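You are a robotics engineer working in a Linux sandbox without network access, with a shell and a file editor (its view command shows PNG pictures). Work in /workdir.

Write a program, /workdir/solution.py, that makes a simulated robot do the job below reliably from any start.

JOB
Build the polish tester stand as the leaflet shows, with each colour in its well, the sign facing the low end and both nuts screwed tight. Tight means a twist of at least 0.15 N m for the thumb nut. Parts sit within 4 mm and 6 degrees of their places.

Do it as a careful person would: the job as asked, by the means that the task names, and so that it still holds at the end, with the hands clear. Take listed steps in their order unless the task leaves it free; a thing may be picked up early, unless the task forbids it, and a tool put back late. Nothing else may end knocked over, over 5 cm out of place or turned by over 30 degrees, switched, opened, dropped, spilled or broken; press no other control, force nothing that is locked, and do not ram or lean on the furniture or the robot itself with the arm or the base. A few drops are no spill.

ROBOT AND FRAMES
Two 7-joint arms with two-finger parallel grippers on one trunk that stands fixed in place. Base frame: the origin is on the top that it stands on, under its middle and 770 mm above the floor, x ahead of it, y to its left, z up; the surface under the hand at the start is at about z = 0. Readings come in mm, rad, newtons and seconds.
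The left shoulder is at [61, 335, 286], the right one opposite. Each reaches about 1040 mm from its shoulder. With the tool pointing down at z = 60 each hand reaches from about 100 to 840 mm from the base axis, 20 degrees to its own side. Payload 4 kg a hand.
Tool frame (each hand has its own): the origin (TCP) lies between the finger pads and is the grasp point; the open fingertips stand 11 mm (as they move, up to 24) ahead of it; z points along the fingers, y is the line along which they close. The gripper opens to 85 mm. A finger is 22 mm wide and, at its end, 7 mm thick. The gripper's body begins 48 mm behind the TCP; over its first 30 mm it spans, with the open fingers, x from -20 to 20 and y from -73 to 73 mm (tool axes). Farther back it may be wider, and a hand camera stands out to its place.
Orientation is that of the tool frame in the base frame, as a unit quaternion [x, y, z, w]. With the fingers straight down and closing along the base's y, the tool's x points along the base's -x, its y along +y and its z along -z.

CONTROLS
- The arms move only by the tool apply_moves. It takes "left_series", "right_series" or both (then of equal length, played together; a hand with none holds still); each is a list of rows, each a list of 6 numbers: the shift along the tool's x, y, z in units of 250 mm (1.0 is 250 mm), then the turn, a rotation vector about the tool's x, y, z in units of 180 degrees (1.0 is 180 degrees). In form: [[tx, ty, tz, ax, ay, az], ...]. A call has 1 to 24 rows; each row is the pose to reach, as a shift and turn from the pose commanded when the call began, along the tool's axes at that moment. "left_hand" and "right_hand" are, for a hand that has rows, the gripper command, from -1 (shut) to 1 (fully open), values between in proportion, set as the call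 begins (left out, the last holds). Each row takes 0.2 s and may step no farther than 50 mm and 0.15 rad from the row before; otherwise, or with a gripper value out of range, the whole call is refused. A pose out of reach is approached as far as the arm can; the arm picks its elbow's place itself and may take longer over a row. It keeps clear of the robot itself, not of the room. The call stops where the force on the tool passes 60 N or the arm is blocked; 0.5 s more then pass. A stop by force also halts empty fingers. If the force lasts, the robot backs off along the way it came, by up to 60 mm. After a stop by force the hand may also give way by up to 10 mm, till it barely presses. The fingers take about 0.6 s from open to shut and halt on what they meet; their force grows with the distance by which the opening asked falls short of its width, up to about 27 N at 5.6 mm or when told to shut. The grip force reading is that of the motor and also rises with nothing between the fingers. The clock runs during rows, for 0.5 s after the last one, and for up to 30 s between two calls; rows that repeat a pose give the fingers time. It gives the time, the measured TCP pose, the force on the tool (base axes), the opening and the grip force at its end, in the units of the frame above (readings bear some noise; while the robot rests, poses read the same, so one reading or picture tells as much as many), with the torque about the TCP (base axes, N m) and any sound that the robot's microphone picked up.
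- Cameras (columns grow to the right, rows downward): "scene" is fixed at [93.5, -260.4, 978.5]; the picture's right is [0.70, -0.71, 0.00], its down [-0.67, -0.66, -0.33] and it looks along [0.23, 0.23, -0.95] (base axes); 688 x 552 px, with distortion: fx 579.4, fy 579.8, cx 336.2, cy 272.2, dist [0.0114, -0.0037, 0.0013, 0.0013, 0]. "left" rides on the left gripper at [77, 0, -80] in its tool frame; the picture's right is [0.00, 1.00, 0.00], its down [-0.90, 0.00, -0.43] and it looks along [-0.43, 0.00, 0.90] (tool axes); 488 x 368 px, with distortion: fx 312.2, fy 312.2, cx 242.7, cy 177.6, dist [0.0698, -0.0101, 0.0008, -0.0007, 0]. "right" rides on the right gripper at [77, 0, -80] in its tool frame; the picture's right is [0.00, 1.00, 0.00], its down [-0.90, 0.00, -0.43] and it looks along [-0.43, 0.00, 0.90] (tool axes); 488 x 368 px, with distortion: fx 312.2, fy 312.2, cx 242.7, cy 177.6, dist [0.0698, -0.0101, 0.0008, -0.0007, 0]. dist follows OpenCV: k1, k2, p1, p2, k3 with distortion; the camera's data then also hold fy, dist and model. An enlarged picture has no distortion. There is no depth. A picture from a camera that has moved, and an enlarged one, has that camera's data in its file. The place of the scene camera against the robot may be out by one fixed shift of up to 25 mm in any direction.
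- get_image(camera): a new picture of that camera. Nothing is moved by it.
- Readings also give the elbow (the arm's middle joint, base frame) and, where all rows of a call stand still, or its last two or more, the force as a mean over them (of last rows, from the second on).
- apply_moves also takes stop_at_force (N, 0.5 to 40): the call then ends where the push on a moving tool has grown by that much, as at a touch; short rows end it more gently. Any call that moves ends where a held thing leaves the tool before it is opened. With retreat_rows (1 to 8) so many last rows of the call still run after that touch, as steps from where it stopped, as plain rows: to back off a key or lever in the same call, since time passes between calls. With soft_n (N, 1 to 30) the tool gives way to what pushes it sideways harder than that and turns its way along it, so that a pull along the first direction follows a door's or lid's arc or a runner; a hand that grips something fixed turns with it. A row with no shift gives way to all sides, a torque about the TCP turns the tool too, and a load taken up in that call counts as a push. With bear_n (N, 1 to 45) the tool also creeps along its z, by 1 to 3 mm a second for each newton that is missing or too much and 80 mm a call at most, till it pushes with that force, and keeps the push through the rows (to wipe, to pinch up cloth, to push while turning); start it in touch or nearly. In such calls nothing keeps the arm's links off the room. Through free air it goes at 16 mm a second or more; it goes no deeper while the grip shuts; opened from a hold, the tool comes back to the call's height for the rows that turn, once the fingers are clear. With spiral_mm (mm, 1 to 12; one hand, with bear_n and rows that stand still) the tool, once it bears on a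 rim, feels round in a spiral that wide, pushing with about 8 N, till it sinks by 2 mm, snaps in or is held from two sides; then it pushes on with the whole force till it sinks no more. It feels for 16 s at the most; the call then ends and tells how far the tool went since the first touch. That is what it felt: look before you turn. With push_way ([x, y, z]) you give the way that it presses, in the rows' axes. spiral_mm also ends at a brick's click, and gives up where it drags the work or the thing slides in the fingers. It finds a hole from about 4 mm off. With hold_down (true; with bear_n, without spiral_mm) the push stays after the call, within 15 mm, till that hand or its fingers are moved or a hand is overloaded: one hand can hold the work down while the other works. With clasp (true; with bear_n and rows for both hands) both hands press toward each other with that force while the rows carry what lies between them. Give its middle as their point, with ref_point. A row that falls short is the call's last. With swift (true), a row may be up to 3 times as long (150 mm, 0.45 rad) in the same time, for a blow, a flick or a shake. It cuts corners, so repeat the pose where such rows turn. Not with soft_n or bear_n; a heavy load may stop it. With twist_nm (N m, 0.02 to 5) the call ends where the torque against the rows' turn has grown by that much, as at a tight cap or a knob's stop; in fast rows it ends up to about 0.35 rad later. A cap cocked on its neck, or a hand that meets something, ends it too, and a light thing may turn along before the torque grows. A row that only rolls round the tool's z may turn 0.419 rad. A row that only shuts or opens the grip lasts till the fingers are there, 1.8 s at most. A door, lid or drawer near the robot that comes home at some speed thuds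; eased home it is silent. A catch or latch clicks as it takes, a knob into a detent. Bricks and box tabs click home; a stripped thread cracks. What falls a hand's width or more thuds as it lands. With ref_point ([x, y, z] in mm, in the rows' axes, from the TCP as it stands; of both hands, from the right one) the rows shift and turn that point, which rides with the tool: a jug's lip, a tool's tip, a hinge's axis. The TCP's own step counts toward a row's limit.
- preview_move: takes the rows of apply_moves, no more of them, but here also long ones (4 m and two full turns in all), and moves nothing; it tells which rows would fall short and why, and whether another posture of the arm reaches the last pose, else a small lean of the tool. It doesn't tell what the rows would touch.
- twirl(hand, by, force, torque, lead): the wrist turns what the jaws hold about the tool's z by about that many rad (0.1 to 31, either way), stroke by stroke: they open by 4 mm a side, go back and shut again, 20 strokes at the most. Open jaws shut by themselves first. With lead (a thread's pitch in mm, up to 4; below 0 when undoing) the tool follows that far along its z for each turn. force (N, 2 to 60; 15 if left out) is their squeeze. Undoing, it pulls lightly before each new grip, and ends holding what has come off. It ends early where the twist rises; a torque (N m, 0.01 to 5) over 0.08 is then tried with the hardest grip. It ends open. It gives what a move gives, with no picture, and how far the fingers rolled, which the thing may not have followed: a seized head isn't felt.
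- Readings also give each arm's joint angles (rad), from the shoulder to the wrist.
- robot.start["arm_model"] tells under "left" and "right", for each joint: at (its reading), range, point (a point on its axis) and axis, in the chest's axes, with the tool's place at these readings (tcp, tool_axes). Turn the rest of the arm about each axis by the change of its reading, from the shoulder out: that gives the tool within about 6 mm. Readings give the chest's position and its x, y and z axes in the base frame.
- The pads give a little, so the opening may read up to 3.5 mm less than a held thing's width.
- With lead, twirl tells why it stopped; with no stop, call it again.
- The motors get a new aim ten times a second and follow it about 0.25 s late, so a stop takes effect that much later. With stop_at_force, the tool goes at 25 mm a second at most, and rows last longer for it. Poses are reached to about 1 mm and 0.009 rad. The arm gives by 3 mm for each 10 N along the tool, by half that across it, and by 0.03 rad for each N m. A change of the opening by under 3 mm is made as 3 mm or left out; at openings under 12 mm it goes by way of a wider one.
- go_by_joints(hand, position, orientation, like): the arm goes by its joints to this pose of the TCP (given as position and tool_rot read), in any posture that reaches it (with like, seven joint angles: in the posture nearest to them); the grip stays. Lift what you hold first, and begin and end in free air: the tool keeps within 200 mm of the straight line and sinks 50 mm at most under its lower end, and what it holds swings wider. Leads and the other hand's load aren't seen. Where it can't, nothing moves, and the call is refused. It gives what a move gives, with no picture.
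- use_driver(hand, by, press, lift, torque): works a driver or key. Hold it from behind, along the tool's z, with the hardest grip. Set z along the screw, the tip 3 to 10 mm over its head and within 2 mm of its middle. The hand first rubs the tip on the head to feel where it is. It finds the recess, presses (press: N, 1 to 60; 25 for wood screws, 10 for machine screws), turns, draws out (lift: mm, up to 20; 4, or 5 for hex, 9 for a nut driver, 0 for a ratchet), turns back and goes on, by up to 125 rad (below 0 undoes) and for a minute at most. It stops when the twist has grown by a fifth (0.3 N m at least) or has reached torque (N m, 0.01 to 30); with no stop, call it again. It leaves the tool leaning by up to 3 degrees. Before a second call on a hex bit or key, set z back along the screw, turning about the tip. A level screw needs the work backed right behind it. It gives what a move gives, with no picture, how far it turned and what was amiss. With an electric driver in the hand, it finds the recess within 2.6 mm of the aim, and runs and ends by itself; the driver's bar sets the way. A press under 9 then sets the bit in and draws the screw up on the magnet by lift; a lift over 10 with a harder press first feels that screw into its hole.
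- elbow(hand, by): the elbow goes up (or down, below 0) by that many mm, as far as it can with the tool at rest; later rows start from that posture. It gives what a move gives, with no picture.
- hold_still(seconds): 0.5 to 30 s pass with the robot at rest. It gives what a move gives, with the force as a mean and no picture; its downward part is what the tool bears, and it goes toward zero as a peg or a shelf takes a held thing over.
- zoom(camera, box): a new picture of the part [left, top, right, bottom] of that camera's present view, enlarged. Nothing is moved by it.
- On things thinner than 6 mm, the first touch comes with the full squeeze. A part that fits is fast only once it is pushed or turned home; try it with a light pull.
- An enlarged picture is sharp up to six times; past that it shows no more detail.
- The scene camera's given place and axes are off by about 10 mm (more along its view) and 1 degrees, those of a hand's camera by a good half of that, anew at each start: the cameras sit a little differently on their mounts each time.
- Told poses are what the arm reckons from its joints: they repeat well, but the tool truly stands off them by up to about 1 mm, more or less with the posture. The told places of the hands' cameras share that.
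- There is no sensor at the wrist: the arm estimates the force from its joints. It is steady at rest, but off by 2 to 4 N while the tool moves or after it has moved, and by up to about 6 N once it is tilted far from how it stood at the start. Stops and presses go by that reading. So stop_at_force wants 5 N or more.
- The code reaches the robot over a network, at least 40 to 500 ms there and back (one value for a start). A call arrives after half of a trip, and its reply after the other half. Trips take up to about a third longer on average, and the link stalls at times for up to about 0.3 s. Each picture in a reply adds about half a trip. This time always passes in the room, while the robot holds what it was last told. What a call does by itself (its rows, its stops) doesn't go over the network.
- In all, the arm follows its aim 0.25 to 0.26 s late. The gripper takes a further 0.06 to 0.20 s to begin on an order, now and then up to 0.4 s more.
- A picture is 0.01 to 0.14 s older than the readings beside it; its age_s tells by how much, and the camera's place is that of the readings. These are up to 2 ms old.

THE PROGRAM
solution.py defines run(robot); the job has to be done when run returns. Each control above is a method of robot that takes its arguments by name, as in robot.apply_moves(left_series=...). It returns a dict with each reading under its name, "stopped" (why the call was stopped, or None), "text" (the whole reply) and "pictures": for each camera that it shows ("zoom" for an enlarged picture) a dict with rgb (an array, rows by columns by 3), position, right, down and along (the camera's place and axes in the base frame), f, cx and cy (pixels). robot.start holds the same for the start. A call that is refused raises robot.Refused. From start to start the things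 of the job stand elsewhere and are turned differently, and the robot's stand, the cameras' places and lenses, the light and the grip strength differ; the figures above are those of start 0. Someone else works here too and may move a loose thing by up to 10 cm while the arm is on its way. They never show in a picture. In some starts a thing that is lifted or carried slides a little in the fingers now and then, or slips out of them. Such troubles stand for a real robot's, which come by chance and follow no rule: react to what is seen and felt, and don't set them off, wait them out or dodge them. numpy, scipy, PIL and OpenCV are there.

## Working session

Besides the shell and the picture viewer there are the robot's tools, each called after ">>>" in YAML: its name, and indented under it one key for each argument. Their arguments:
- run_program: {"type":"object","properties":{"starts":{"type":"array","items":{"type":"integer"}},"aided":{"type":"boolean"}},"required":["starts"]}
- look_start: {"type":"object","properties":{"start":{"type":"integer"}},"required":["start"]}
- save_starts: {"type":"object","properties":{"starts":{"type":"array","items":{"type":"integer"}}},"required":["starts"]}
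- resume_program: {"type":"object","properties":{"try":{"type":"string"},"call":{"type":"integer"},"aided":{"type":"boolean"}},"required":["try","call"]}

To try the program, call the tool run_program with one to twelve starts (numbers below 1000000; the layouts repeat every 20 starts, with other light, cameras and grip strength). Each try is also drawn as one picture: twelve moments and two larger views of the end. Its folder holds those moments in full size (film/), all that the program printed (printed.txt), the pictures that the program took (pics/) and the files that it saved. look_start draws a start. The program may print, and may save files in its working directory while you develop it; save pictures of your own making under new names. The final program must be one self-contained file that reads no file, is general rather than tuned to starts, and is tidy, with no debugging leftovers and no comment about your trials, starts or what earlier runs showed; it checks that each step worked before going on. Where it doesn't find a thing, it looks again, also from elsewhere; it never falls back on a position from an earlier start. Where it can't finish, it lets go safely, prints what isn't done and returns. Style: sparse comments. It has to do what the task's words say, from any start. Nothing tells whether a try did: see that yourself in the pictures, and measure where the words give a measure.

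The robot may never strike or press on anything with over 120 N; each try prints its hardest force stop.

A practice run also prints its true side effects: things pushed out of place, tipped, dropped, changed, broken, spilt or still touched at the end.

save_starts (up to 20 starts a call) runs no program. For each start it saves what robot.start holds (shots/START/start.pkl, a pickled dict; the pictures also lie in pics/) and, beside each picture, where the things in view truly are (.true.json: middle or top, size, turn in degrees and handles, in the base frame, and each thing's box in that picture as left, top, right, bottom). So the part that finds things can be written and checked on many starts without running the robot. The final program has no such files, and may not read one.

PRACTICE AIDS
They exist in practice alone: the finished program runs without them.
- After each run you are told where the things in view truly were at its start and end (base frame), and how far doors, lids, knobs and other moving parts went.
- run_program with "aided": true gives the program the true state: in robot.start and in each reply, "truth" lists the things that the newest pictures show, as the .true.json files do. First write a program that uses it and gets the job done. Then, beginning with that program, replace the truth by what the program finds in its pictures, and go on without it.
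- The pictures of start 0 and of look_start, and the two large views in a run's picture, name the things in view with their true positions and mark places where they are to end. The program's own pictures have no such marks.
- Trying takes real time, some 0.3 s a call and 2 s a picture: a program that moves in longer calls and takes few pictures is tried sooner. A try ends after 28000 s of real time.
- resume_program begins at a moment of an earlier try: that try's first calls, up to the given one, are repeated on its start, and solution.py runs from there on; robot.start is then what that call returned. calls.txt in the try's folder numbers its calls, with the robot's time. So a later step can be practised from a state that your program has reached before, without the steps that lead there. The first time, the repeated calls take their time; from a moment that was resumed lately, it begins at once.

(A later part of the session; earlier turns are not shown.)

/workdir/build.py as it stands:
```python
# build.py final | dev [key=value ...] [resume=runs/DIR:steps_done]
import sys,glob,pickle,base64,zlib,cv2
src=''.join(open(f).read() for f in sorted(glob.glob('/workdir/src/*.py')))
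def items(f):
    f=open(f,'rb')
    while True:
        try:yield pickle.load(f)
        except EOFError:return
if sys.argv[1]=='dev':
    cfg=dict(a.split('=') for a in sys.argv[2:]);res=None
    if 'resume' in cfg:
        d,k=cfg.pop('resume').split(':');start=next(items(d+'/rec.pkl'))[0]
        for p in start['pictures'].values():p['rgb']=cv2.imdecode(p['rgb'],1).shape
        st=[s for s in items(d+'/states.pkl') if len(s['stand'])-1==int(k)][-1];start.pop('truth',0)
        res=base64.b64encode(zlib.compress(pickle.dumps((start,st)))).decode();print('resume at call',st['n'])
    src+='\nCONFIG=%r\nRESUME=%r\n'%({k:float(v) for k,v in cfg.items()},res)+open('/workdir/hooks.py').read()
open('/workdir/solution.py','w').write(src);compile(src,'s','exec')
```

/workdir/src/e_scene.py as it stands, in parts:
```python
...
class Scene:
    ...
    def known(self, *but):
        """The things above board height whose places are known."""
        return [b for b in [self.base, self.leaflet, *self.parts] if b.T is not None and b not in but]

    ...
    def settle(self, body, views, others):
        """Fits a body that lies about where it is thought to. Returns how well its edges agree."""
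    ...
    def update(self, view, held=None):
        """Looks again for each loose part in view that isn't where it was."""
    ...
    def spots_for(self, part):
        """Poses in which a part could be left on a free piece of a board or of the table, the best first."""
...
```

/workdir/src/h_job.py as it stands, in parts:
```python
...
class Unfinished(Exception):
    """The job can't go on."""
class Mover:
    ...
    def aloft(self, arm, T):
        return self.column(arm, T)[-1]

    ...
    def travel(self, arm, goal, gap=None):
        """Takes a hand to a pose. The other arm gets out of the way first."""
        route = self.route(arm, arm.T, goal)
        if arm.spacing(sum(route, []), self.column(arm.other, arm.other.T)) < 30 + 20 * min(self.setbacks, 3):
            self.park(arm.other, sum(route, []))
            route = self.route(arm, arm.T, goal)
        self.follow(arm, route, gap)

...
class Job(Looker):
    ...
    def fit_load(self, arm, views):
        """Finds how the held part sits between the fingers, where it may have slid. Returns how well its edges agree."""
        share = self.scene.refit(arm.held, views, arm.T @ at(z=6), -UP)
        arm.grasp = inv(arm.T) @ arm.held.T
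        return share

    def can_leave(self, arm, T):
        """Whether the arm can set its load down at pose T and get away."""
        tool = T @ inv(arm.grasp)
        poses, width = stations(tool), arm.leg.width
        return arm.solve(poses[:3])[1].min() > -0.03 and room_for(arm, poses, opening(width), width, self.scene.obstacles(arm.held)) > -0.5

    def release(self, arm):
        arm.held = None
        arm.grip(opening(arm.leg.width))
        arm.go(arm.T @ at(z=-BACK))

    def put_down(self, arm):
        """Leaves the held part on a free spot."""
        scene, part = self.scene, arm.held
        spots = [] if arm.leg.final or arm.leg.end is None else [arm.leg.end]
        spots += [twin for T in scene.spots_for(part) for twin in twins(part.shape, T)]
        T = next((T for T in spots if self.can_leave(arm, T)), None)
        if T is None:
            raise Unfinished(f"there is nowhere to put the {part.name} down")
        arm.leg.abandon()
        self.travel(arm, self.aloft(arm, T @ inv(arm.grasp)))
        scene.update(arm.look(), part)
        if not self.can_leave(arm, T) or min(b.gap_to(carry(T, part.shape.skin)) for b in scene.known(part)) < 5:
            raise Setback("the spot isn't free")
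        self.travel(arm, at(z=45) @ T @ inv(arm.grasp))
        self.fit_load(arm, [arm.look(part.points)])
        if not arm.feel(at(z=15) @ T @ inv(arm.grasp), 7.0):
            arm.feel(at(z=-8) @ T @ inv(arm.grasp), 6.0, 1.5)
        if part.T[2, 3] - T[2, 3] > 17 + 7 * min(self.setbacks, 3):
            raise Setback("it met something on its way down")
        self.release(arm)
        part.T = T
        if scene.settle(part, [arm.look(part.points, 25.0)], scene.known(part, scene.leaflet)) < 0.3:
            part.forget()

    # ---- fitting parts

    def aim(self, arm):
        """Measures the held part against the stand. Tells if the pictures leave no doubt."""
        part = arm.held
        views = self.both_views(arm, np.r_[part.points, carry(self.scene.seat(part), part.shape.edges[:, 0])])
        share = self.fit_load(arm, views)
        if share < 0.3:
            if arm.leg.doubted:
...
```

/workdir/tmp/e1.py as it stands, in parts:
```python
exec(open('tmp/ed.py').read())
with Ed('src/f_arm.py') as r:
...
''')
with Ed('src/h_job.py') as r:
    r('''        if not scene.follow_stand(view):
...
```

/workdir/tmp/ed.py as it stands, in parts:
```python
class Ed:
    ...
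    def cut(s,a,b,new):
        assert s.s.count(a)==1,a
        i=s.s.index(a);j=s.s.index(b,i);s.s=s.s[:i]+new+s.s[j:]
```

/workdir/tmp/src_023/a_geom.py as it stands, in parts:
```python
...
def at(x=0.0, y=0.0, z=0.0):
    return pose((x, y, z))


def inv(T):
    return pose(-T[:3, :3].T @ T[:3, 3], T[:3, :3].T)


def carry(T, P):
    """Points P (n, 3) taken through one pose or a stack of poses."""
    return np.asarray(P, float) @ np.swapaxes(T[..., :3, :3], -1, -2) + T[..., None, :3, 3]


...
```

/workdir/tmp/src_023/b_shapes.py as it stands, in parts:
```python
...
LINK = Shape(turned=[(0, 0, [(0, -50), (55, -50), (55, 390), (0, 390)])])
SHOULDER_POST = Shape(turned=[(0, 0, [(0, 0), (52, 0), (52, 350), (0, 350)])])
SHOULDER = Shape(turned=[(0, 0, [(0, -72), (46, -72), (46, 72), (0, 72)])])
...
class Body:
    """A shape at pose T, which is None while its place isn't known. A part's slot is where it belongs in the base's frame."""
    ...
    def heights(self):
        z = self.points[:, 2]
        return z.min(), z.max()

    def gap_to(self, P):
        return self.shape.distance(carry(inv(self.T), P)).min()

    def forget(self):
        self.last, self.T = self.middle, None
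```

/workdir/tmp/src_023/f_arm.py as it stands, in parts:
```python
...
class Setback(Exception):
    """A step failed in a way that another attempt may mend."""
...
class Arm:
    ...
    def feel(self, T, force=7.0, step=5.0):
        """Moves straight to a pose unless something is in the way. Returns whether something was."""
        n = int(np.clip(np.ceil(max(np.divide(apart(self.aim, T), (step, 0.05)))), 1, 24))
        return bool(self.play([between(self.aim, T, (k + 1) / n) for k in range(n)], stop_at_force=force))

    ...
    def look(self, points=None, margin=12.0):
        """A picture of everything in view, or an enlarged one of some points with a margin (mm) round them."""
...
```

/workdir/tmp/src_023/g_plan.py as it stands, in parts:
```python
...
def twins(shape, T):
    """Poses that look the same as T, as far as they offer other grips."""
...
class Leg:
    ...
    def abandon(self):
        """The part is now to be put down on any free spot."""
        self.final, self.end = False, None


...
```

```bash
cd /workdir; python3 - <<'E'
exec(open('tmp/ed.py').read())
with Ed('src/h_job.py') as r:
    r.cut("    def put_down(self, arm):","    # ---- fitting parts",'''    def landing(self, arm, spot):
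        """The pose in which the load is set on a spot: squarely if the hand can make up for how it has slid, or else as it hangs."""
        if self.can_leave(arm, spot):
            return spot
        square, hung = (Body(arm.held.shape, T) for T in (spot, spot @ arm.leg.G @ arm.grasp))
        return at(z=square.heights[0] - hung.heights[0]) @ hung.T

    def put_down(self, arm):
        """Leaves the held part on a free spot."""
        scene, part = self.scene, arm.held
        spots = [] if arm.leg.final or arm.leg.end is None else [arm.leg.end]
        spots += [twin for T in scene.spots_for(part) for twin in twins(part.shape, T)]
        spot = next((T for squarely in (True, False) for T in spots if self.can_leave(arm, T if squarely else self.landing(arm, T))), None)
        if spot is None:
            raise Unfinished(f"there is nowhere to put the {part.name} down")
        arm.leg.abandon()
        T = self.landing(arm, spot)
        self.travel(arm, self.aloft(arm, T @ inv(arm.grasp)))
        scene.update(arm.look(), part)
        if not self.can_leave(arm, T) or min(b.gap_to(carry(T, part.shape.skin)) for b in scene.known(part)) < 5:
            raise Setback("the spot isn't free")
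        self.travel(arm, at(z=45) @ T @ inv(arm.grasp))
        self.fit_load(arm, [arm.look(part.points)])
        T = self.landing(arm, spot)
        if not arm.feel(at(z=15) @ T @ inv(arm.grasp), 7.0):
            arm.feel(at(z=-8) @ T @ inv(arm.grasp), 6.0, 1.5)
        if part.T[2, 3] - T[2, 3] > 17 + 7 * min(self.setbacks, 3):
            raise Setback("it met something on its way down")
        self.release(arm)
        part.T = spot
        if scene.settle(part, [arm.look(part.points, 25.0)], scene.known(part, scene.leaflet)) < 0.3:
            part.forget()

''')
with Ed('src/b_shapes.py') as r:
    r("[(0, 0), (52, 0), (52, 350), (0, 350)]","[(0, 0), (58, 0), (58, 190), (52, 190), (52, 350), (0, 350)]")
E
sed -n '/def landing/,/def aim/p' src/h_job.py | tail -12; for s in 141 150; do echo == $s; grep -E "SETBACK|rediscover|heard|forget" runs/024_start$s/log.txt | cut -c1-200; done; grep -E "SETBACK|rediscover|heard|forget" runs/024_start146/log.txt | cut -c1-200
```

```text
        if not arm.feel(at(z=15) @ T @ inv(arm.grasp), 7.0):
            arm.feel(at(z=-8) @ T @ inv(arm.grasp), 6.0, 1.5)
        if part.T[2, 3] - T[2, 3] > 17 + 7 * min(self.setbacks, 3):
            raise Setback("it met something on its way down")
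        self.release(arm)
        part.T = spot
        if scene.settle(part, [arm.look(part.points, 25.0)], scene.known(part, scene.leaflet)) < 0.3:
            part.forget()

    # ---- fitting parts

    def aim(self, arm):
== 141
[331 600s] forget nut
[332 602s] SETBACK <run_path>.Slip: it slipped out of the fingers
[343 622s] rediscover nut (array([ 610.4, -420.7,    2.2]), '(611.1 -421.0 -7.5 | -1.6 -4.1 -0.0)') 19 s
[347 647s] SETBACK <run_path>.Setback: it lies otherwise than it seemed
[507 1012s] forget nut
[507 1012s] SETBACK <run_path>.Setback: it doesn't look as expected
== 150
[496 1053s] forget nut
[496 1053s] SETBACK <run_path>.Setback: it doesn't look as expected
[44 122s] forget side
[45 123s] SETBACK <run_path>.Slip: it slipped out of the fingers
[54 140s] rediscover side (array([ 338. , -429.8,   92.4]), '(338.2 -429.6 7.8 | 0.2 0.0 -89.3)') 15 s
[348 747s] SETBACK <run_path>.Setback: it met something on its way down
```

```bash
cd /workdir; (OMP_NUM_THREADS=1 python3 tmp/fake.py 0 1 2 3 4 5 6 7 8 9 > tmp/o0.txt 2>&1 & OMP_NUM_THREADS=1 python3 tmp/fake.py 10 11 12 13 14 15 16 17 18 19 > tmp/o1.txt 2>&1; wait); cat tmp/o0.txt tmp/o1.txt | cut -c1-260
```

```text
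0 t=641 cpu=22 parks=32 z134 | z127 | blue:l w18 0/0* 1.2s | blue:l w18 30/60 0.0s | nut:l w25 45/45* 1.5s | nut:l w25 45/45* 1.0s {'nut hit': -6}
1 t=561 cpu=13 parks=20 z134 | z127 | nut:l w25 15/15* 0.7s | nut:r w25 15/15* 0.6s {'nut hit': -3}
2 t=513 cpu=11 parks=29 z134 | z141 {}
3 t=543 cpu=14 parks=12 z134 | z127 | oran:l w31 0/0* 1.1s | oran:l w18 45/45 0.1s | nut:r w25 15/15* 0.7s | nut:r w25 15/15* 0.6s {'nut hit': -3}
4 t=579 cpu=13 parks=13 z134 | z127 | oran:l w18 15/15* 1.1s | oran:r w18 45/45 0.0s | nut:r w25 15/15* 0.6s | nut:r w25 15/15* 0.6s {'nut hit': -3}
5 t=532 cpu=10 parks=11 z134 | z127 | oran:r w18 21/30 0.1s | gree:l w18 0/0* 1.0s | gree:r w18 45/45 0.1s {}
6 t=610 cpu=17 parks=27 z134 | z127 | oran:l w18 30/30 0.9s | sign:r w80 8/8* 0.5s | sign:l w80 38/60 0.0s | nut:l w25 15/15* 0.6s | nut:r w25 15/15* 0.5s {'sign hit': -4, 'nut hit': -3}
7 t=484 cpu=8 parks=14 z134 | z127 {}
8 t=532 cpu=12 parks=30 z134 | z127 {}
9 t=625 cpu=16 parks=32 z134 | z127 | nut:l w25 15/15* 0.6s | nut:l w25 30/30* 0.6s {'side hit': -16, 'nut hit': -5}
10 t=491 cpu=11 parks=21 z134 | z127 {}
11 t=585 cpu=15 parks=28 z134 | z127 | nut:r w25 15/15* 0.8s | nut:r w25 15/15* 0.8s {'side hit': -35, 'nut hit': -3}
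12 t=480 cpu=8 parks=15 z134 | z127 {}
13 t=541 cpu=14 parks=14 z134 | z127 | nut:r w25 45/45* 1.1s | nut:r w25 45/45* 0.9s {'nut hit': -6}
14 t=555 cpu=12 parks=19 z134 | z127 | nut:l w25 15/15* 0.5s | nut:r w25 15/15* 0.7s {'nut hit': -3}
15 t=582 cpu=15 parks=29 z134 | z127 | nut:l w25 30/30* 0.8s | nut:r w25 15/15* 0.8s {'nut hit': -5}
16 t=490 cpu=8 parks=11 z134 | z127 | red :l w18 11/60 0.1s {}
17 t=627 cpu=17 parks=25 z134 | z141 | oran:l w18 0/0* 1.2s | oran:l w18 45/45 0.1s | nut:l w25 45/45* 0.9s | nut:l w25 30/60* 0.4s {'nut hit': -6}
18 t=576 cpu=13 parks=13 z134 | z127 | gree:r w18 15/75* 0.6s | nut:r w25 15/15* 0.6s | nut:r w25 15/15* 0.6s {'side hit': -8, 'nut hit': -3}
19 t=601 cpu=22 parks=26 z134 | z127 | purp:r w31 0/0* 2.8s | purp:r w18 45/45* 1.7s | nut:r w25 15/15* 0.6s {'nut hit': -3}
```

```bash
cd /workdir; awk -F'[][ ]' '($2>=322 && $2<=392) || ($2>=498 && $2<=530)' runs/024_start141/log.txt | grep -v -E "^\S+ \S+ (stand|line_up) " | cut -c1-200; echo; awk -F'[][ ]' '($2>=488 && $2<=520)' runs/024_start150/log.txt | grep -v -E "^\S+ \S+ (stand|line_up) " | cut -c1-200
```

```text
[322 581s] plan nut right w25 (-4.9 0.0 29.4 | 0.0 165.0 0.0) tilts [16. 15.] False
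[324 586s] study 0.80 (-0.3 0.0 0.1 | 0.6 -0.4 0.0) [ 246.8 -435.    17.7] 1.00
[326 591s] feel False to go 0.4 F [ 0.6  2.4 -1.5]  q3 -0.14
[327 592s] grip 0 -> 25.6
[331 600s] apply_moves stopped in row 9 (right hand): the held thing left the tool; the commanded pose is now the measured one
[331 600s] forget nut
[332 602s] grip 40 -> 40.0
[332 602s] SETBACK <run_path>.Slip: it slipped out of the fingers
[339 616s] park left [372.5 181.6 281.2] ()
[343 622s] locate nut (array([ 607. , -422.3,    9.3]), '1.00')
[343 622s] rediscover nut (array([ 610.4, -420.7,    2.2]), '(611.1 -421.0 -7.5 | -1.6 -4.1 -0.0)') 19 s
[343 622s] plan nut right w25 (0.0 0.0 33.0 | 0.0 180.0 0.0) tilts [4. 0.] True
[345 644s] plan nut right w25 (0.0 0.0 33.0 | 0.0 180.0 0.0) tilts [5. 0.] True
[347 647s] study 0.82 (-1.0 -1.8 28.1 | 0.1 -175.0 -2.7) [ 608.4 -421.1   10.7] -1.00
[347 647s] SETBACK <run_path>.Setback: it lies otherwise than it seemed
[348 650s] plan nut right w25 (15.6 0.0 -4.6 | 68.9 -0.0 -166.3) tilts [44. 45.] False
[351 658s] plan nut right w25 (15.6 0.0 -4.6 | 68.9 -0.0 -166.3) tilts [44. 45.] False
[352 661s] elbow 
[354 666s] study 0.82 (0.9 0.7 1.0 | 0.3 -0.3 -0.1) [ 609.1 -421.1    8.8] -1.00
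[356 671s] feel False to go 0.6 F [-0.3  2.   2.7]  q3 -0.42
[357 672s] grip 0 -> 24.5
[360 680s] go_by_joints 
[360 680s] park left [574.7 122.  292.3] ()
[365 691s] load 0.71 (0.5 0.8 0.6 | -0.0 -0.5 -0.1)
[366 694s] feel False to go 0.8 F [-1.8  1.3  0.7]  q3 0.40
[367 697s] feel True to go 9.4 F [-0.7  0.2  2.2]  q3 0.39
[368 698s] grip 40 -> 39.2
[370 699s] plan nut left w25 (19.1 0.0 22.0 | -0.0 -120.0 -0.0) tilts [31. 60.] False
[373 712s] go_by_joints 
[373 712s] park right [ 239.4 -340.8  292.3] ()
[375 714s] plan nut left w25 (19.1 0.0 22.0 | -0.0 -120.0 -0.0) tilts [29. 60.] False
[377 723s] go_by_joints 
[377 723s] park right [ 454.3 -380.8  292. ] ()
[379 728s] study 0.84 (0.6 8.7 -0.0 | -0.3 3.2 179.9) [ 198.5 -128.6   13. ] 0.02
[381 733s] feel False to go 0.6 F [-1.6 -0.5  0.6]  q3 -0.27
[382 734s] grip 0 -> 25.2
[384 739s] park right [ 285.5 -439.5  321.6] ()
[389 748s] load 0.83 (-0.0 0.3 -0.4 | -0.0 0.4 -0.0)
[390 751s] feel False to go 0.8 F [-1.7  1.  -1.3]  q3 -0.85
[391 754s] feel True to go 7.8 F [-0.3  0.7  2.8]  q3 -0.86
[392 755s] grip 40 -> 39.2
[498 986s] stroke stopped in row 2 (right hand): the torque grew by the amount asked; the commanded pose is now the measured one torque 0.01 -> -0.26 rolled 0.54 [ 0.  -2.2 -1.9] gap 25.2
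[500 1000s] the twist at the wrist rose to the torque asked for [[331.2, -171.6, 203.1], 38.2, [0.0, -1.5, 1.2], [0.4, -0.07, -0.03]] 1.431 []
[500 1000s] twirl fingers rolled: 0.035 / strokes: 2 / stopped: the twist at the wrist rose to the torque asked for
[503 1002s] refit nut 0.80 (0.3 0.1 -1.2 | -0.1 0.4 -0.0) ['0.91', '0.00'] ['0.58', None]
[503 1002s] checkpoint 13
[503 1002s] ===== nut
[503 1002s] plan nut right w25 (-4.9 0.0 29.4 | 0.0 165.0 0.0) tilts [15. 15.] False
[505 1008s] plan nut right w25 (-4.9 0.0 29.4 | 0.0 165.0 0.0) tilts [15. 15.] False
[507 1012s] study 0.01 (5.5 11.0 12.3 | 87.5 55.0 -87.2) [ 294.9 -370.3   20.2] 0.01
[507 1012s] forget nut
[507 1012s] SETBACK <run_path>.Setback: it doesn't look as expected
[510 1018s] locate nut (array([ 320.8, -297.7,   17.7]), '1.00')
[510 1018s] plan nut left w25 (0.0 0.0 30.0 | 0.0 180.0 0.0) tilts [1. 0.] True
[511 1021s] park right [ 588.1 -307.   292.1] ()
[513 1026s] plan nut left w25 (0.0 0.0 30.0 | 0.0 180.0 0.0) tilts [1. 0.] True
[514 1029s] park right [ 553.  -403.7  330.3] None
[516 1032s] study 0.84 (0.1 -0.1 -0.2 | 0.8 -0.8 0.0) [ 321.  -297.6   17.4] 1.00
[518 1036s] feel False to go 0.3 F [ 1.3 -0.3  0.9]  q3 -0.50
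[519 1038s] grip 0 -> 25.2
[525 1045s] load 0.79 (0.7 0.3 -0.9 | -0.1 -0.3 0.0)
[525 1045s]    part vs seat (0.2 -0.7 47.5 | 0.1 -0.4 -0.0)
[526 1049s] feel False to go 0.8 F [-0.5 -0.8  2.1] (-0.5 -0.7 15.3 | -0.1 -0.0 0.0) q3 -0.53
[527 1051s] feel True to go 11.9 F [0.7 1.1 0.1] (-0.8 -0.3 8.8 | -0.1 -0.0 0.0) q3 -0.53
[528 1055s] wiggle True 1 [ 0.6  0.3 -2.7] [-1.4  1.   1.8]
[529 1057s] feel True to go 6.8 F [-0.9  0.2  0.3] (-0.5 0.1 3.8 | -0.2 0.1 0.0) q3 -0.53

[490 1036s] refit nut 0.69 (-0.0 -0.3 -1.4 | -0.1 -0.1 -0.0) ['0.78', '0.72'] ['0.76', '0.73']
[490 1036s] checkpoint 13
[490 1036s] ===== nut
[490 1036s] plan nut left w25 (0.0 0.0 30.0 | 0.0 180.0 0.0) tilts [1. 0.] True
[493 1045s] plan nut left w25 (0.0 0.0 30.0 | 0.0 180.0 0.0) tilts [1. 0.] True
[496 1053s] study 0.01 (0.4 0.4 0.1 | 0.1 -0.7 0.0) [ 216.5 -177.5   17.7] 1.00
[496 1053s] forget nut
[496 1053s] SETBACK <run_path>.Setback: it doesn't look as expected
[499 1064s] go_by_joints 
[499 1064s] park left [262.1 308.4 277.6] ()
[501 1067s] locate nut (array([ 301.6, -205.8,   17.7]), '1.00')
[501 1067s] plan nut left w25 (0.0 0.0 30.0 | 0.0 180.0 0.0) tilts [0. 0.] True
[503 1075s] go_by_joints 
[503 1075s] park right [ 122.  -148.4  306. ] ()
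[505 1078s] plan nut left w25 (0.0 0.0 30.0 | 0.0 180.0 0.0) tilts [0. 0.] True
[508 1089s] go_by_joints 
[508 1089s] park right [ 230.3 -416.6  354.9] None
[511 1097s] study 0.88 (0.3 -0.3 -0.3 | 0.2 -0.2 0.0) [ 302.3 -207.9   17.3] 1.00
[513 1102s] feel False to go 1.1 F [-1.5 -0.4 -0.8]  q3 -0.90
[514 1103s] grip 0 -> 26.0
[517 1109s] elbow 
```

```bash
cd /workdir; cp -r src tmp/src_025; python3 build.py dev steps=99 setbacks=25 minutes=170
```

```text
(no output)
```

>>> run_program:
  starts: [166,168,160,163,164,165,169,177]

```text
start 166: the program ran to its end; ended at 1388 s after 649 calls; force stops 0; side effects: none; picture: runs/025_start166/film.png
truly, at the start (base frame, mm): tester stand base middle [211.0, -126.0, 14.0], turned 150.0 degrees; stepped side middle [305.0, -430.0, 93.0], turned -90.0 degrees; well tray middle [125.0, 155.0, 16.0], turned 71.0 degrees; stepped side middle [305.0, -485.0, 93.0], turned -90.0 degrees; well tray middle [218.0, 113.0, 16.0], turned -90.0 degrees; notched brace middle [288.0, 114.0, 26.0], turned -90.0 degrees; header sign middle [434.0, 123.0, 8.0], turned -94.0 degrees; red polish tester middle [311.0, -287.0, 44.0], turned -155.0 degrees; orange polish tester middle [154.0, -334.0, 44.0], turned 2.0 degrees; yellow polish tester middle [374.0, -353.0, 44.0], turned -157.0 degrees; green polish tester middle [249.0, -290.0, 44.0], turned -50.0 degrees; blue polish tester middle [286.0, -387.0, 44.0], turned -159.0 degrees; purple polish tester middle [220.0, -384.0, 44.0], turned -178.0 degrees; thumb nut middle [170.0, -425.0, 18.0], turned -90.0 degrees; leaflet middle [547.0, -51.0, 133.0], turned -95.0 degrees; polish board middle [265.0, -390.0, 10.0], turned -90.0 degrees
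truly, at the end (base frame, mm): tester stand base middle [211.0, -127.0, 14.0], turned 150.0 degrees; stepped side middle [275.0, -164.0, 99.0], turned 150.0 degrees; well tray middle [232.0, -91.0, 56.0], turned -30.0 degrees; stepped side middle [147.0, -91.0, 99.0], turned 150.0 degrees; well tray middle [206.0, -136.0, 90.0], turned 150.0 degrees; notched brace middle [198.0, -150.0, 64.0], turned -30.0 degrees; header sign middle [183.0, -175.0, 192.0], turned 150.0 degrees; red polish tester middle [272.0, -113.0, 88.0], turned 84.0 degrees; orange polish tester middle [233.0, -92.0, 88.0], turned -89.0 degrees; yellow polish tester middle [194.0, -69.0, 88.0], turned 39.0 degrees; green polish tester middle [245.0, -159.0, 122.0], turned 174.0 degrees; blue polish tester middle [207.0, -136.0, 122.0], turned -84.0 degrees; purple polish tester middle [167.0, -114.0, 122.0], turned 77.0 degrees; thumb nut middle [120.0, -138.0, 182.0], turned 168.0 degrees; thumb nut middle [248.0, -212.0, 182.0], turned 107.0 degrees; stand parts board middle [254.0, 114.0, 10.0], turned -90.0 degrees
orange tester: it lies otherwise than it seemed

start 168: the program ran to its end; ended at 1109 s after 606 calls; force stops 0; side effects: none; picture: runs/025_start168/film.png
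truly, at the start (base frame, mm): tester stand base middle [281.0, 72.0, 14.0], turned -93.0 degrees; stepped side middle [355.0, -280.0, 93.0], turned -90.0 degrees; well tray middle [177.0, 286.0, 16.0], turned 75.0 degrees; stepped side middle [355.0, -335.0, 93.0], turned -90.0 degrees; well tray middle [278.0, 300.0, 16.0], turned -90.0 degrees; notched brace middle [348.0, 300.0, 26.0], turned -90.0 degrees; header sign middle [442.0, 252.0, 36.0], turned -78.0 degrees; red polish tester middle [375.0, -150.0, 44.0], turned -90.0 degrees; orange polish tester middle [202.0, -214.0, 44.0], turned -96.0 degrees; yellow polish tester middle [438.0, -201.0, 44.0], turned -110.0 degrees; green polish tester middle [338.0, -214.0, 44.0], turned -62.0 degrees; blue polish tester middle [187.0, -160.0, 44.0], turned 33.0 degrees; purple polish tester middle [269.0, -176.0, 44.0], turned -113.0 degrees; thumb nut middle [205.0, -270.0, 18.0], turned 147.0 degrees; thumb nut middle [207.0, -348.0, 18.0], turned -27.0 degrees; leaflet middle [615.0, 70.0, 133.0], turned -82.0 degrees
truly, at the end (base frame, mm): tester stand base middle [281.0, 73.0, 14.0], turned -93.0 degrees; stepped side middle [286.0, 146.0, 99.0], turned -93.0 degrees; well tray middle [291.0, 72.0, 90.0], turned 88.0 degrees; stepped side middle [278.0, -1.0, 99.0], turned -93.0 degrees; well tray middle [239.0, 76.0, 56.0], turned -93.0 degrees; notched brace middle [308.0, 71.0, 64.0], turned 87.0 degrees; header sign middle [337.0, 69.0, 192.0], turned -92.0 degrees; red polish tester middle [240.0, 121.0, 88.0], turned 177.0 degrees; orange polish tester middle [239.0, 75.0, 88.0], turned -159.0 degrees; yellow polish tester middle [237.0, 30.0, 88.0], turned -141.0 degrees; green polish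 tester middle [291.0, 115.0, 122.0], turned -169.0 degrees; blue polish tester middle [291.0, 73.0, 122.0], turned -59.0 degrees; purple polish tester middle [290.0, 27.0, 122.0], turned 123.0 degrees; thumb nut middle [333.0, -4.0, 182.0], turned 15.0 degrees; thumb nut middle [341.0, 143.0, 182.0], turned -179.0 degrees; stand parts board middle [315.0, 300.0, 10.0], turned -90.0 degrees

start 160: the program ran to its end; ended at 1122 s after 614 calls; force stops 0; side effects: none; picture: runs/025_start160/film.png
truly, at the start (base frame, mm): tester stand base middle [332.0, 13.0, 14.0], turned -18.0 degrees; stepped side middle [355.0, -280.0, 93.0], turned -90.0 degrees; well tray middle [172.0, 240.0, 16.0], turned 81.0 degrees; stepped side middle [355.0, -335.0, 93.0], turned -90.0 degrees; well tray middle [254.0, 316.0, 16.0], turned 90.0 degrees; notched brace middle [323.0, 262.0, 26.0], turned -93.0 degrees; header sign middle [410.0, 230.0, 36.0], turned 84.0 degrees; red polish tester middle [438.0, -193.0, 44.0], turned 4.0 degrees; orange polish tester middle [311.0, -237.0, 44.0], turned -126.0 degrees; yellow polish tester middle [286.0, -164.0, 44.0], turned 73.0 degrees; green polish tester middle [340.0, -173.0, 44.0], turned -16.0 degrees; blue polish tester middle [126.0, -155.0, 15.0], turned -92.0 degrees; purple polish tester middle [412.0, -137.0, 44.0], turned 107.0 degrees; thumb nut middle [210.0, -218.0, 18.0], turned 171.0 degrees; thumb nut middle [219.0, -399.0, 10.0], turned 108.0 degrees; leaflet middle [649.0, -63.0, 133.0], turned -90.0 degrees
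truly, at the end (base frame, mm): tester stand base middle [332.0, 13.0, 14.0], turned -18.0 degrees; stepped side middle [262.0, 36.0, 99.0], turned -18.0 degrees; well tray middle [319.0, -27.0, 56.0], turned -18.0 degrees; stepped side middle [402.0, -10.0, 99.0], turned -18.0 degrees; well tray middle [335.0, 21.0, 90.0], turned -18.0 degrees; notched brace middle [340.0, 38.0, 64.0], turned -18.0 degrees; header sign middle [349.0, 65.0, 192.0], turned -18.0 degrees; red polish tester middle [276.0, -12.0, 88.0], turned -43.0 degrees; orange polish tester middle [319.0, -28.0, 88.0], turned -115.0 degrees; yellow polish tester middle [361.0, -42.0, 88.0], turned -50.0 degrees; green polish tester middle [291.0, 34.0, 122.0], turned 87.0 degrees; blue polish tester middle [335.0, 22.0, 122.0], turned 27.0 degrees; purple polish tester middle [377.0, 7.0, 122.0], turned 28.0 degrees; thumb nut middle [419.0, 43.0, 182.0], turned 120.0 degrees; thumb nut middle [279.0, 88.0, 182.0], turned 1.0 degrees; hair roller middle [300.0, -604.0, 133.0], turned 180.0 degrees
nut: it lies otherwise than it seemed
nut: it slipped out of the fingers

start 163: the program ran to its end; ended at 1010 s after 577 calls; force stops 0; side effects: none; picture: runs/025_start163/film.png
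truly, at the start (base frame, mm): tester stand base middle [347.0, -136.0, 14.0], turned -2.0 degrees; stepped side middle [414.0, -426.0, 93.0], turned -88.0 degrees; well tray middle [257.0, 89.0, 16.0], turned -89.0 degrees; stepped side middle [415.0, -481.0, 93.0], turned -88.0 degrees; well tray middle [331.0, 90.0, 16.0], turned -89.0 degrees; notched brace middle [401.0, 91.0, 26.0], turned -89.0 degrees; header sign middle [472.0, 92.0, 36.0], turned -89.0 degrees; red polish tester middle [461.0, -300.0, 44.0], turned 29.0 degrees; orange polish tester middle [189.0, -358.0, 16.0], turned 92.0 degrees; yellow polish tester middle [355.0, -297.0, 44.0], turned -88.0 degrees; green polish tester middle [497.0, -364.0, 44.0], turned 93.0 degrees; blue polish tester middle [280.0, -300.0, 44.0], turned -88.0 degrees; purple polish tester middle [356.0, -357.0, 44.0], turned -88.0 degrees; thumb nut middle [262.0, -441.0, 18.0], turned 43.0 degrees; thumb nut middle [233.0, -512.0, 10.0], turned 63.0 degrees; stand parts board middle [367.0, 91.0, 10.0], turned -89.0 degrees
truly, at the end (base frame, mm): tester stand base middle [347.0, -137.0, 14.0], turned -2.0 degrees; stepped side middle [273.0, -135.0, 99.0], turned -2.0 degrees; well tray middle [347.0, -130.0, 90.0], turned 178.0 degrees; stepped side middle [421.0, -140.0, 99.0], turned -2.0 degrees; well tray middle [346.0, -181.0, 56.0], turned -2.0 degrees; notched brace middle [348.0, -112.0, 64.0], turned 178.0 degrees; header sign middle [348.0, -83.0, 192.0], turned -1.0 degrees; red polish tester middle [300.0, -180.0, 88.0], turned -2.0 degrees; orange polish tester middle [346.0, -182.0, 88.0], turned 74.0 degrees; yellow polish tester middle [390.0, -182.0, 88.0], turned -89.0 degrees; green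 polish tester middle [301.0, -129.0, 122.0], turned 136.0 degrees; blue polish tester middle [347.0, -130.0, 122.0], turned -105.0 degrees; purple polish tester middle [391.0, -132.0, 122.0], turned -120.0 degrees; thumb nut middle [423.0, -85.0, 182.0], turned -79.0 degrees; thumb nut middle [275.0, -80.0, 182.0], turned -77.0 degrees; polish board middle [372.0, -387.0, 10.0], turned -88.0 degrees
nut: it doesn't look as expected

start 164: the program ran to its end; ended at 1163 s after 646 calls; force stops 0; side effects: none; picture: runs/025_start164/film.png
truly, at the start (base frame, mm): tester stand base middle [334.0, -132.0, 14.0], turned -162.0 degrees; stepped side middle [417.0, -429.0, 93.0], turned -86.0 degrees; well tray middle [234.0, 95.0, 16.0], turned 94.0 degrees; stepped side middle [421.0, -484.0, 93.0], turned -86.0 degrees; well tray middle [323.0, 125.0, 16.0], turned -85.0 degrees; notched brace middle [393.0, 131.0, 26.0], turned -85.0 degrees; header sign middle [461.0, 93.0, 36.0], turned 74.0 degrees; red polish tester middle [415.0, -288.0, 44.0], turned 81.0 degrees; orange polish tester middle [183.0, -356.0, 15.0], turned 95.0 degrees; yellow polish tester middle [357.0, -331.0, 44.0], turned 174.0 degrees; green polish tester middle [484.0, -359.0, 44.0], turned 13.0 degrees; blue polish tester middle [487.0, -303.0, 44.0], turned 2.0 degrees; purple polish tester middle [427.0, -376.0, 44.0], turned -55.0 degrees; thumb nut middle [302.0, -423.0, 18.0], turned -169.0 degrees; thumb nut middle [259.0, -487.0, 18.0], turned 120.0 degrees; leaflet middle [642.0, -97.0, 133.0], turned -91.0 degrees
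truly, at the end (base frame, mm): tester stand base middle [334.0, -133.0, 14.0], turned -162.0 degrees; stepped side middle [405.0, -110.0, 99.0], turned -162.0 degrees; well tray middle [337.0, -143.0, 90.0], turned 18.0 degrees; stepped side middle [264.0, -157.0, 99.0], turned -162.0 degrees; well tray middle [322.0, -93.0, 56.0], turned -162.0 degrees; notched brace middle [343.0, -159.0, 64.0], turned -162.0 degrees; header sign middle [352.0, -185.0, 192.0], turned -162.0 degrees; red polish tester middle [366.0, -79.0, 88.0], turned -156.0 degrees; orange polish tester middle [321.0, -93.0, 88.0], turned 93.0 degrees; yellow polish tester middle [279.0, -108.0, 88.0], turned -78.0 degrees; green polish tester middle [379.0, -129.0, 122.0], turned -89.0 degrees; blue polish tester middle [337.0, -144.0, 122.0], turned 95.0 degrees; purple polish tester middle [294.0, -157.0, 122.0], turned 85.0 degrees; thumb nut middle [422.0, -163.0, 182.0], turned -174.0 degrees; thumb nut middle [281.0, -209.0, 182.0], turned -147.0 degrees; stand parts board middle [359.0, 128.0, 10.0], turned -85.0 degrees
brace: it doesn't go in from this grip
orange tester: it lies otherwise than it seemed

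start 165: the program ran to its end; ended at 1044 s after 582 calls; force stops 0; side effects: none; picture: runs/025_start165/film.png
truly, at the start (base frame, mm): tester stand base middle [328.0, 93.0, 14.0], turned -63.0 degrees; stepped side middle [405.0, -230.0, 93.0], turned -90.0 degrees; well tray middle [227.0, 337.0, 16.0], turned -90.0 degrees; stepped side middle [405.0, -285.0, 93.0], turned -90.0 degrees; well tray middle [300.0, 352.0, 16.0], turned -90.0 degrees; notched brace middle [371.0, 337.0, 26.0], turned -90.0 degrees; header sign middle [464.0, 334.0, 36.0], turned -102.0 degrees; red polish tester middle [487.0, -152.0, 44.0], turned -154.0 degrees; orange polish tester middle [526.0, -91.0, 33.0], turned 90.0 degrees; yellow polish tester middle [350.0, -100.0, 44.0], turned -90.0 degrees; green polish tester middle [174.0, -134.0, 16.0], turned 94.0 degrees; blue polish tester middle [409.0, -147.0, 44.0], turned 175.0 degrees; purple polish tester middle [286.0, -119.0, 44.0], turned 112.0 degrees; thumb nut middle [345.0, -181.0, 18.0], turned 55.0 degrees; thumb nut middle [293.0, -304.0, 18.0], turned 162.0 degrees; polish board middle [365.0, -190.0, 10.0], turned -90.0 degrees
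truly, at the end (base frame, mm): tester stand base middle [327.0, 93.0, 14.0], turned -63.0 degrees; stepped side middle [293.0, 159.0, 99.0], turned -63.0 degrees; well tray middle [334.0, 97.0, 90.0], turned 117.0 degrees; stepped side middle [360.0, 27.0, 99.0], turned -63.0 degrees; well tray middle [287.0, 74.0, 56.0], turned 117.0 degrees; notched brace middle [349.0, 105.0, 64.0], turned 117.0 degrees; header sign middle [376.0, 118.0, 192.0], turned -62.0 degrees; red polish tester middle [267.0, 113.0, 88.0], turned -157.0 degrees; orange polish tester middle [286.0, 74.0, 88.0], turned -127.0 degrees; yellow polish tester middle [308.0, 34.0, 88.0], turned -32.0 degrees; green polish tester middle [313.0, 137.0, 122.0], turned -17.0 degrees; blue polish tester middle [333.0, 97.0, 122.0], turned 41.0 degrees; purple polish tester middle [354.0, 57.0, 122.0], turned -78.0 degrees; thumb nut middle [342.0, 183.0, 182.0], turned -160.0 degrees; thumb nut middle [409.0, 51.0, 182.0], turned 11.0 degrees; polish board middle [365.0, -190.0, 10.0], turned -90.0 degrees
tray: it doesn't look as expected

start 169: the program ran to its end; ended at 1380 s after 619 calls; force stops 0; side effects: none; picture: runs/025_start169/film.png
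truly, at the start (base frame, mm): tester stand base middle [227.0, -94.0, 14.0], turned 8.0 degrees; stepped side middle [305.0, -430.0, 93.0], turned -90.0 degrees; well tray middle [151.0, 181.0, 16.0], turned -97.0 degrees; stepped side middle [305.0, -485.0, 93.0], turned -90.0 degrees; well tray middle [234.0, 175.0, 16.0], turned 78.0 degrees; notched brace middle [294.0, 164.0, 26.0], turned -97.0 degrees; header sign middle [388.0, 177.0, 36.0], turned -97.0 degrees; red polish tester middle [393.0, -302.0, 44.0], turned 57.0 degrees; orange polish tester middle [290.0, -364.0, 44.0], turned -84.0 degrees; yellow polish tester middle [239.0, -305.0, 44.0], turned 115.0 degrees; green polish tester middle [350.0, -362.0, 44.0], turned -172.0 degrees; blue polish tester middle [175.0, -300.0, 44.0], turned -90.0 degrees; purple polish tester middle [229.0, -388.0, 44.0], turned -37.0 degrees; thumb nut middle [170.0, -425.0, 18.0], turned -90.0 degrees; thumb nut middle [139.0, -477.0, 18.0], turned -38.0 degrees; leaflet middle [581.0, -144.0, 133.0], turned -94.0 degrees
truly, at the end (base frame, mm): tester stand base middle [227.0, -94.0, 14.0], turned 8.0 degrees; stepped side middle [154.0, -104.0, 99.0], turned 8.0 degrees; well tray middle [226.0, -86.0, 90.0], turned -172.0 degrees; stepped side middle [300.0, -84.0, 99.0], turned 8.0 degrees; well tray middle [234.0, -138.0, 56.0], turned -172.0 degrees; notched brace middle [224.0, -69.0, 64.0], turned -172.0 degrees; header sign middle [220.0, -39.0, 192.0], turned 8.0 degrees; red polish tester middle [189.0, -143.0, 88.0], turned 125.0 degrees; orange polish tester middle [234.0, -139.0, 88.0], turned -136.0 degrees; yellow polish tester middle [277.0, -132.0, 88.0], turned 153.0 degrees; green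 polish tester middle [182.0, -93.0, 122.0], turned -43.0 degrees; blue polish tester middle [225.0, -87.0, 122.0], turned 129.0 degrees; purple polish tester middle [271.0, -81.0, 122.0], turned -103.0 degrees; thumb nut middle [293.0, -30.0, 182.0], turned 20.0 degrees; thumb nut middle [147.0, -50.0, 182.0], turned 129.0 degrees; stand parts board middle [260.0, 168.0, 10.0], turned -97.0 degrees
orange tester: it doesn't sit in its place
orange tester: there is no way to take it

start 177: the program ran to its end; ended at 1290 s after 628 calls; force stops 0; side effects: none; picture: runs/025_start177/film.png
truly, at the start (base frame, mm): tester stand base middle [303.0, 31.0, 14.0], turned 162.0 degrees; stepped side middle [355.0, -280.0, 93.0], turned -90.0 degrees; well tray middle [183.0, 260.0, 16.0], turned -86.0 degrees; stepped side middle [355.0, -335.0, 93.0], turned -90.0 degrees; well tray middle [257.0, 265.0, 16.0], turned -86.0 degrees; notched brace middle [327.0, 271.0, 26.0], turned -86.0 degrees; header sign middle [420.0, 334.0, 36.0], turned -131.0 degrees; red polish tester middle [219.0, -222.0, 44.0], turned -72.0 degrees; orange polish tester middle [126.0, -200.0, 16.0], turned -93.0 degrees; yellow polish tester middle [319.0, -138.0, 44.0], turned -40.0 degrees; green polish tester middle [403.0, -220.0, 44.0], turned -180.0 degrees; blue polish tester middle [250.0, -157.0, 44.0], turned 44.0 degrees; purple polish tester middle [288.0, -238.0, 44.0], turned 128.0 degrees; thumb nut middle [220.0, -275.0, 18.0], turned -90.0 degrees; thumb nut middle [211.0, -396.0, 10.0], turned -120.0 degrees; leaflet middle [596.0, -27.0, 133.0], turned -89.0 degrees
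truly, at the end (base frame, mm): tester stand base middle [303.0, 30.0, 14.0], turned 162.0 degrees; stepped side middle [373.0, 7.0, 99.0], turned 162.0 degrees; well tray middle [301.0, 20.0, 90.0], turned -18.0 degrees; stepped side middle [233.0, 53.0, 99.0], turned 162.0 degrees; well tray middle [317.0, 70.0, 56.0], turned -18.0 degrees; notched brace middle [295.0, 5.0, 64.0], turned -18.0 degrees; header sign middle [286.0, -23.0, 192.0], turned 162.0 degrees; red polish tester middle [359.0, 57.0, 88.0], turned 166.0 degrees; orange polish tester middle [316.0, 70.0, 88.0], turned -167.0 degrees; yellow polish tester middle [275.0, 82.0, 88.0], turned -133.0 degrees; green polish tester middle [344.0, 6.0, 122.0], turned 43.0 degrees; blue polish tester middle [301.0, 20.0, 122.0], turned 133.0 degrees; purple polish tester middle [259.0, 34.0, 122.0], turned -144.0 degrees; thumb nut middle [356.0, -45.0, 182.0], turned 45.0 degrees; thumb nut middle [216.0, 0.0, 182.0], turned 170.0 degrees; stand parts board middle [293.0, 268.0, 10.0], turned -86.0 degrees
nut: it lies otherwise than it seemed
```

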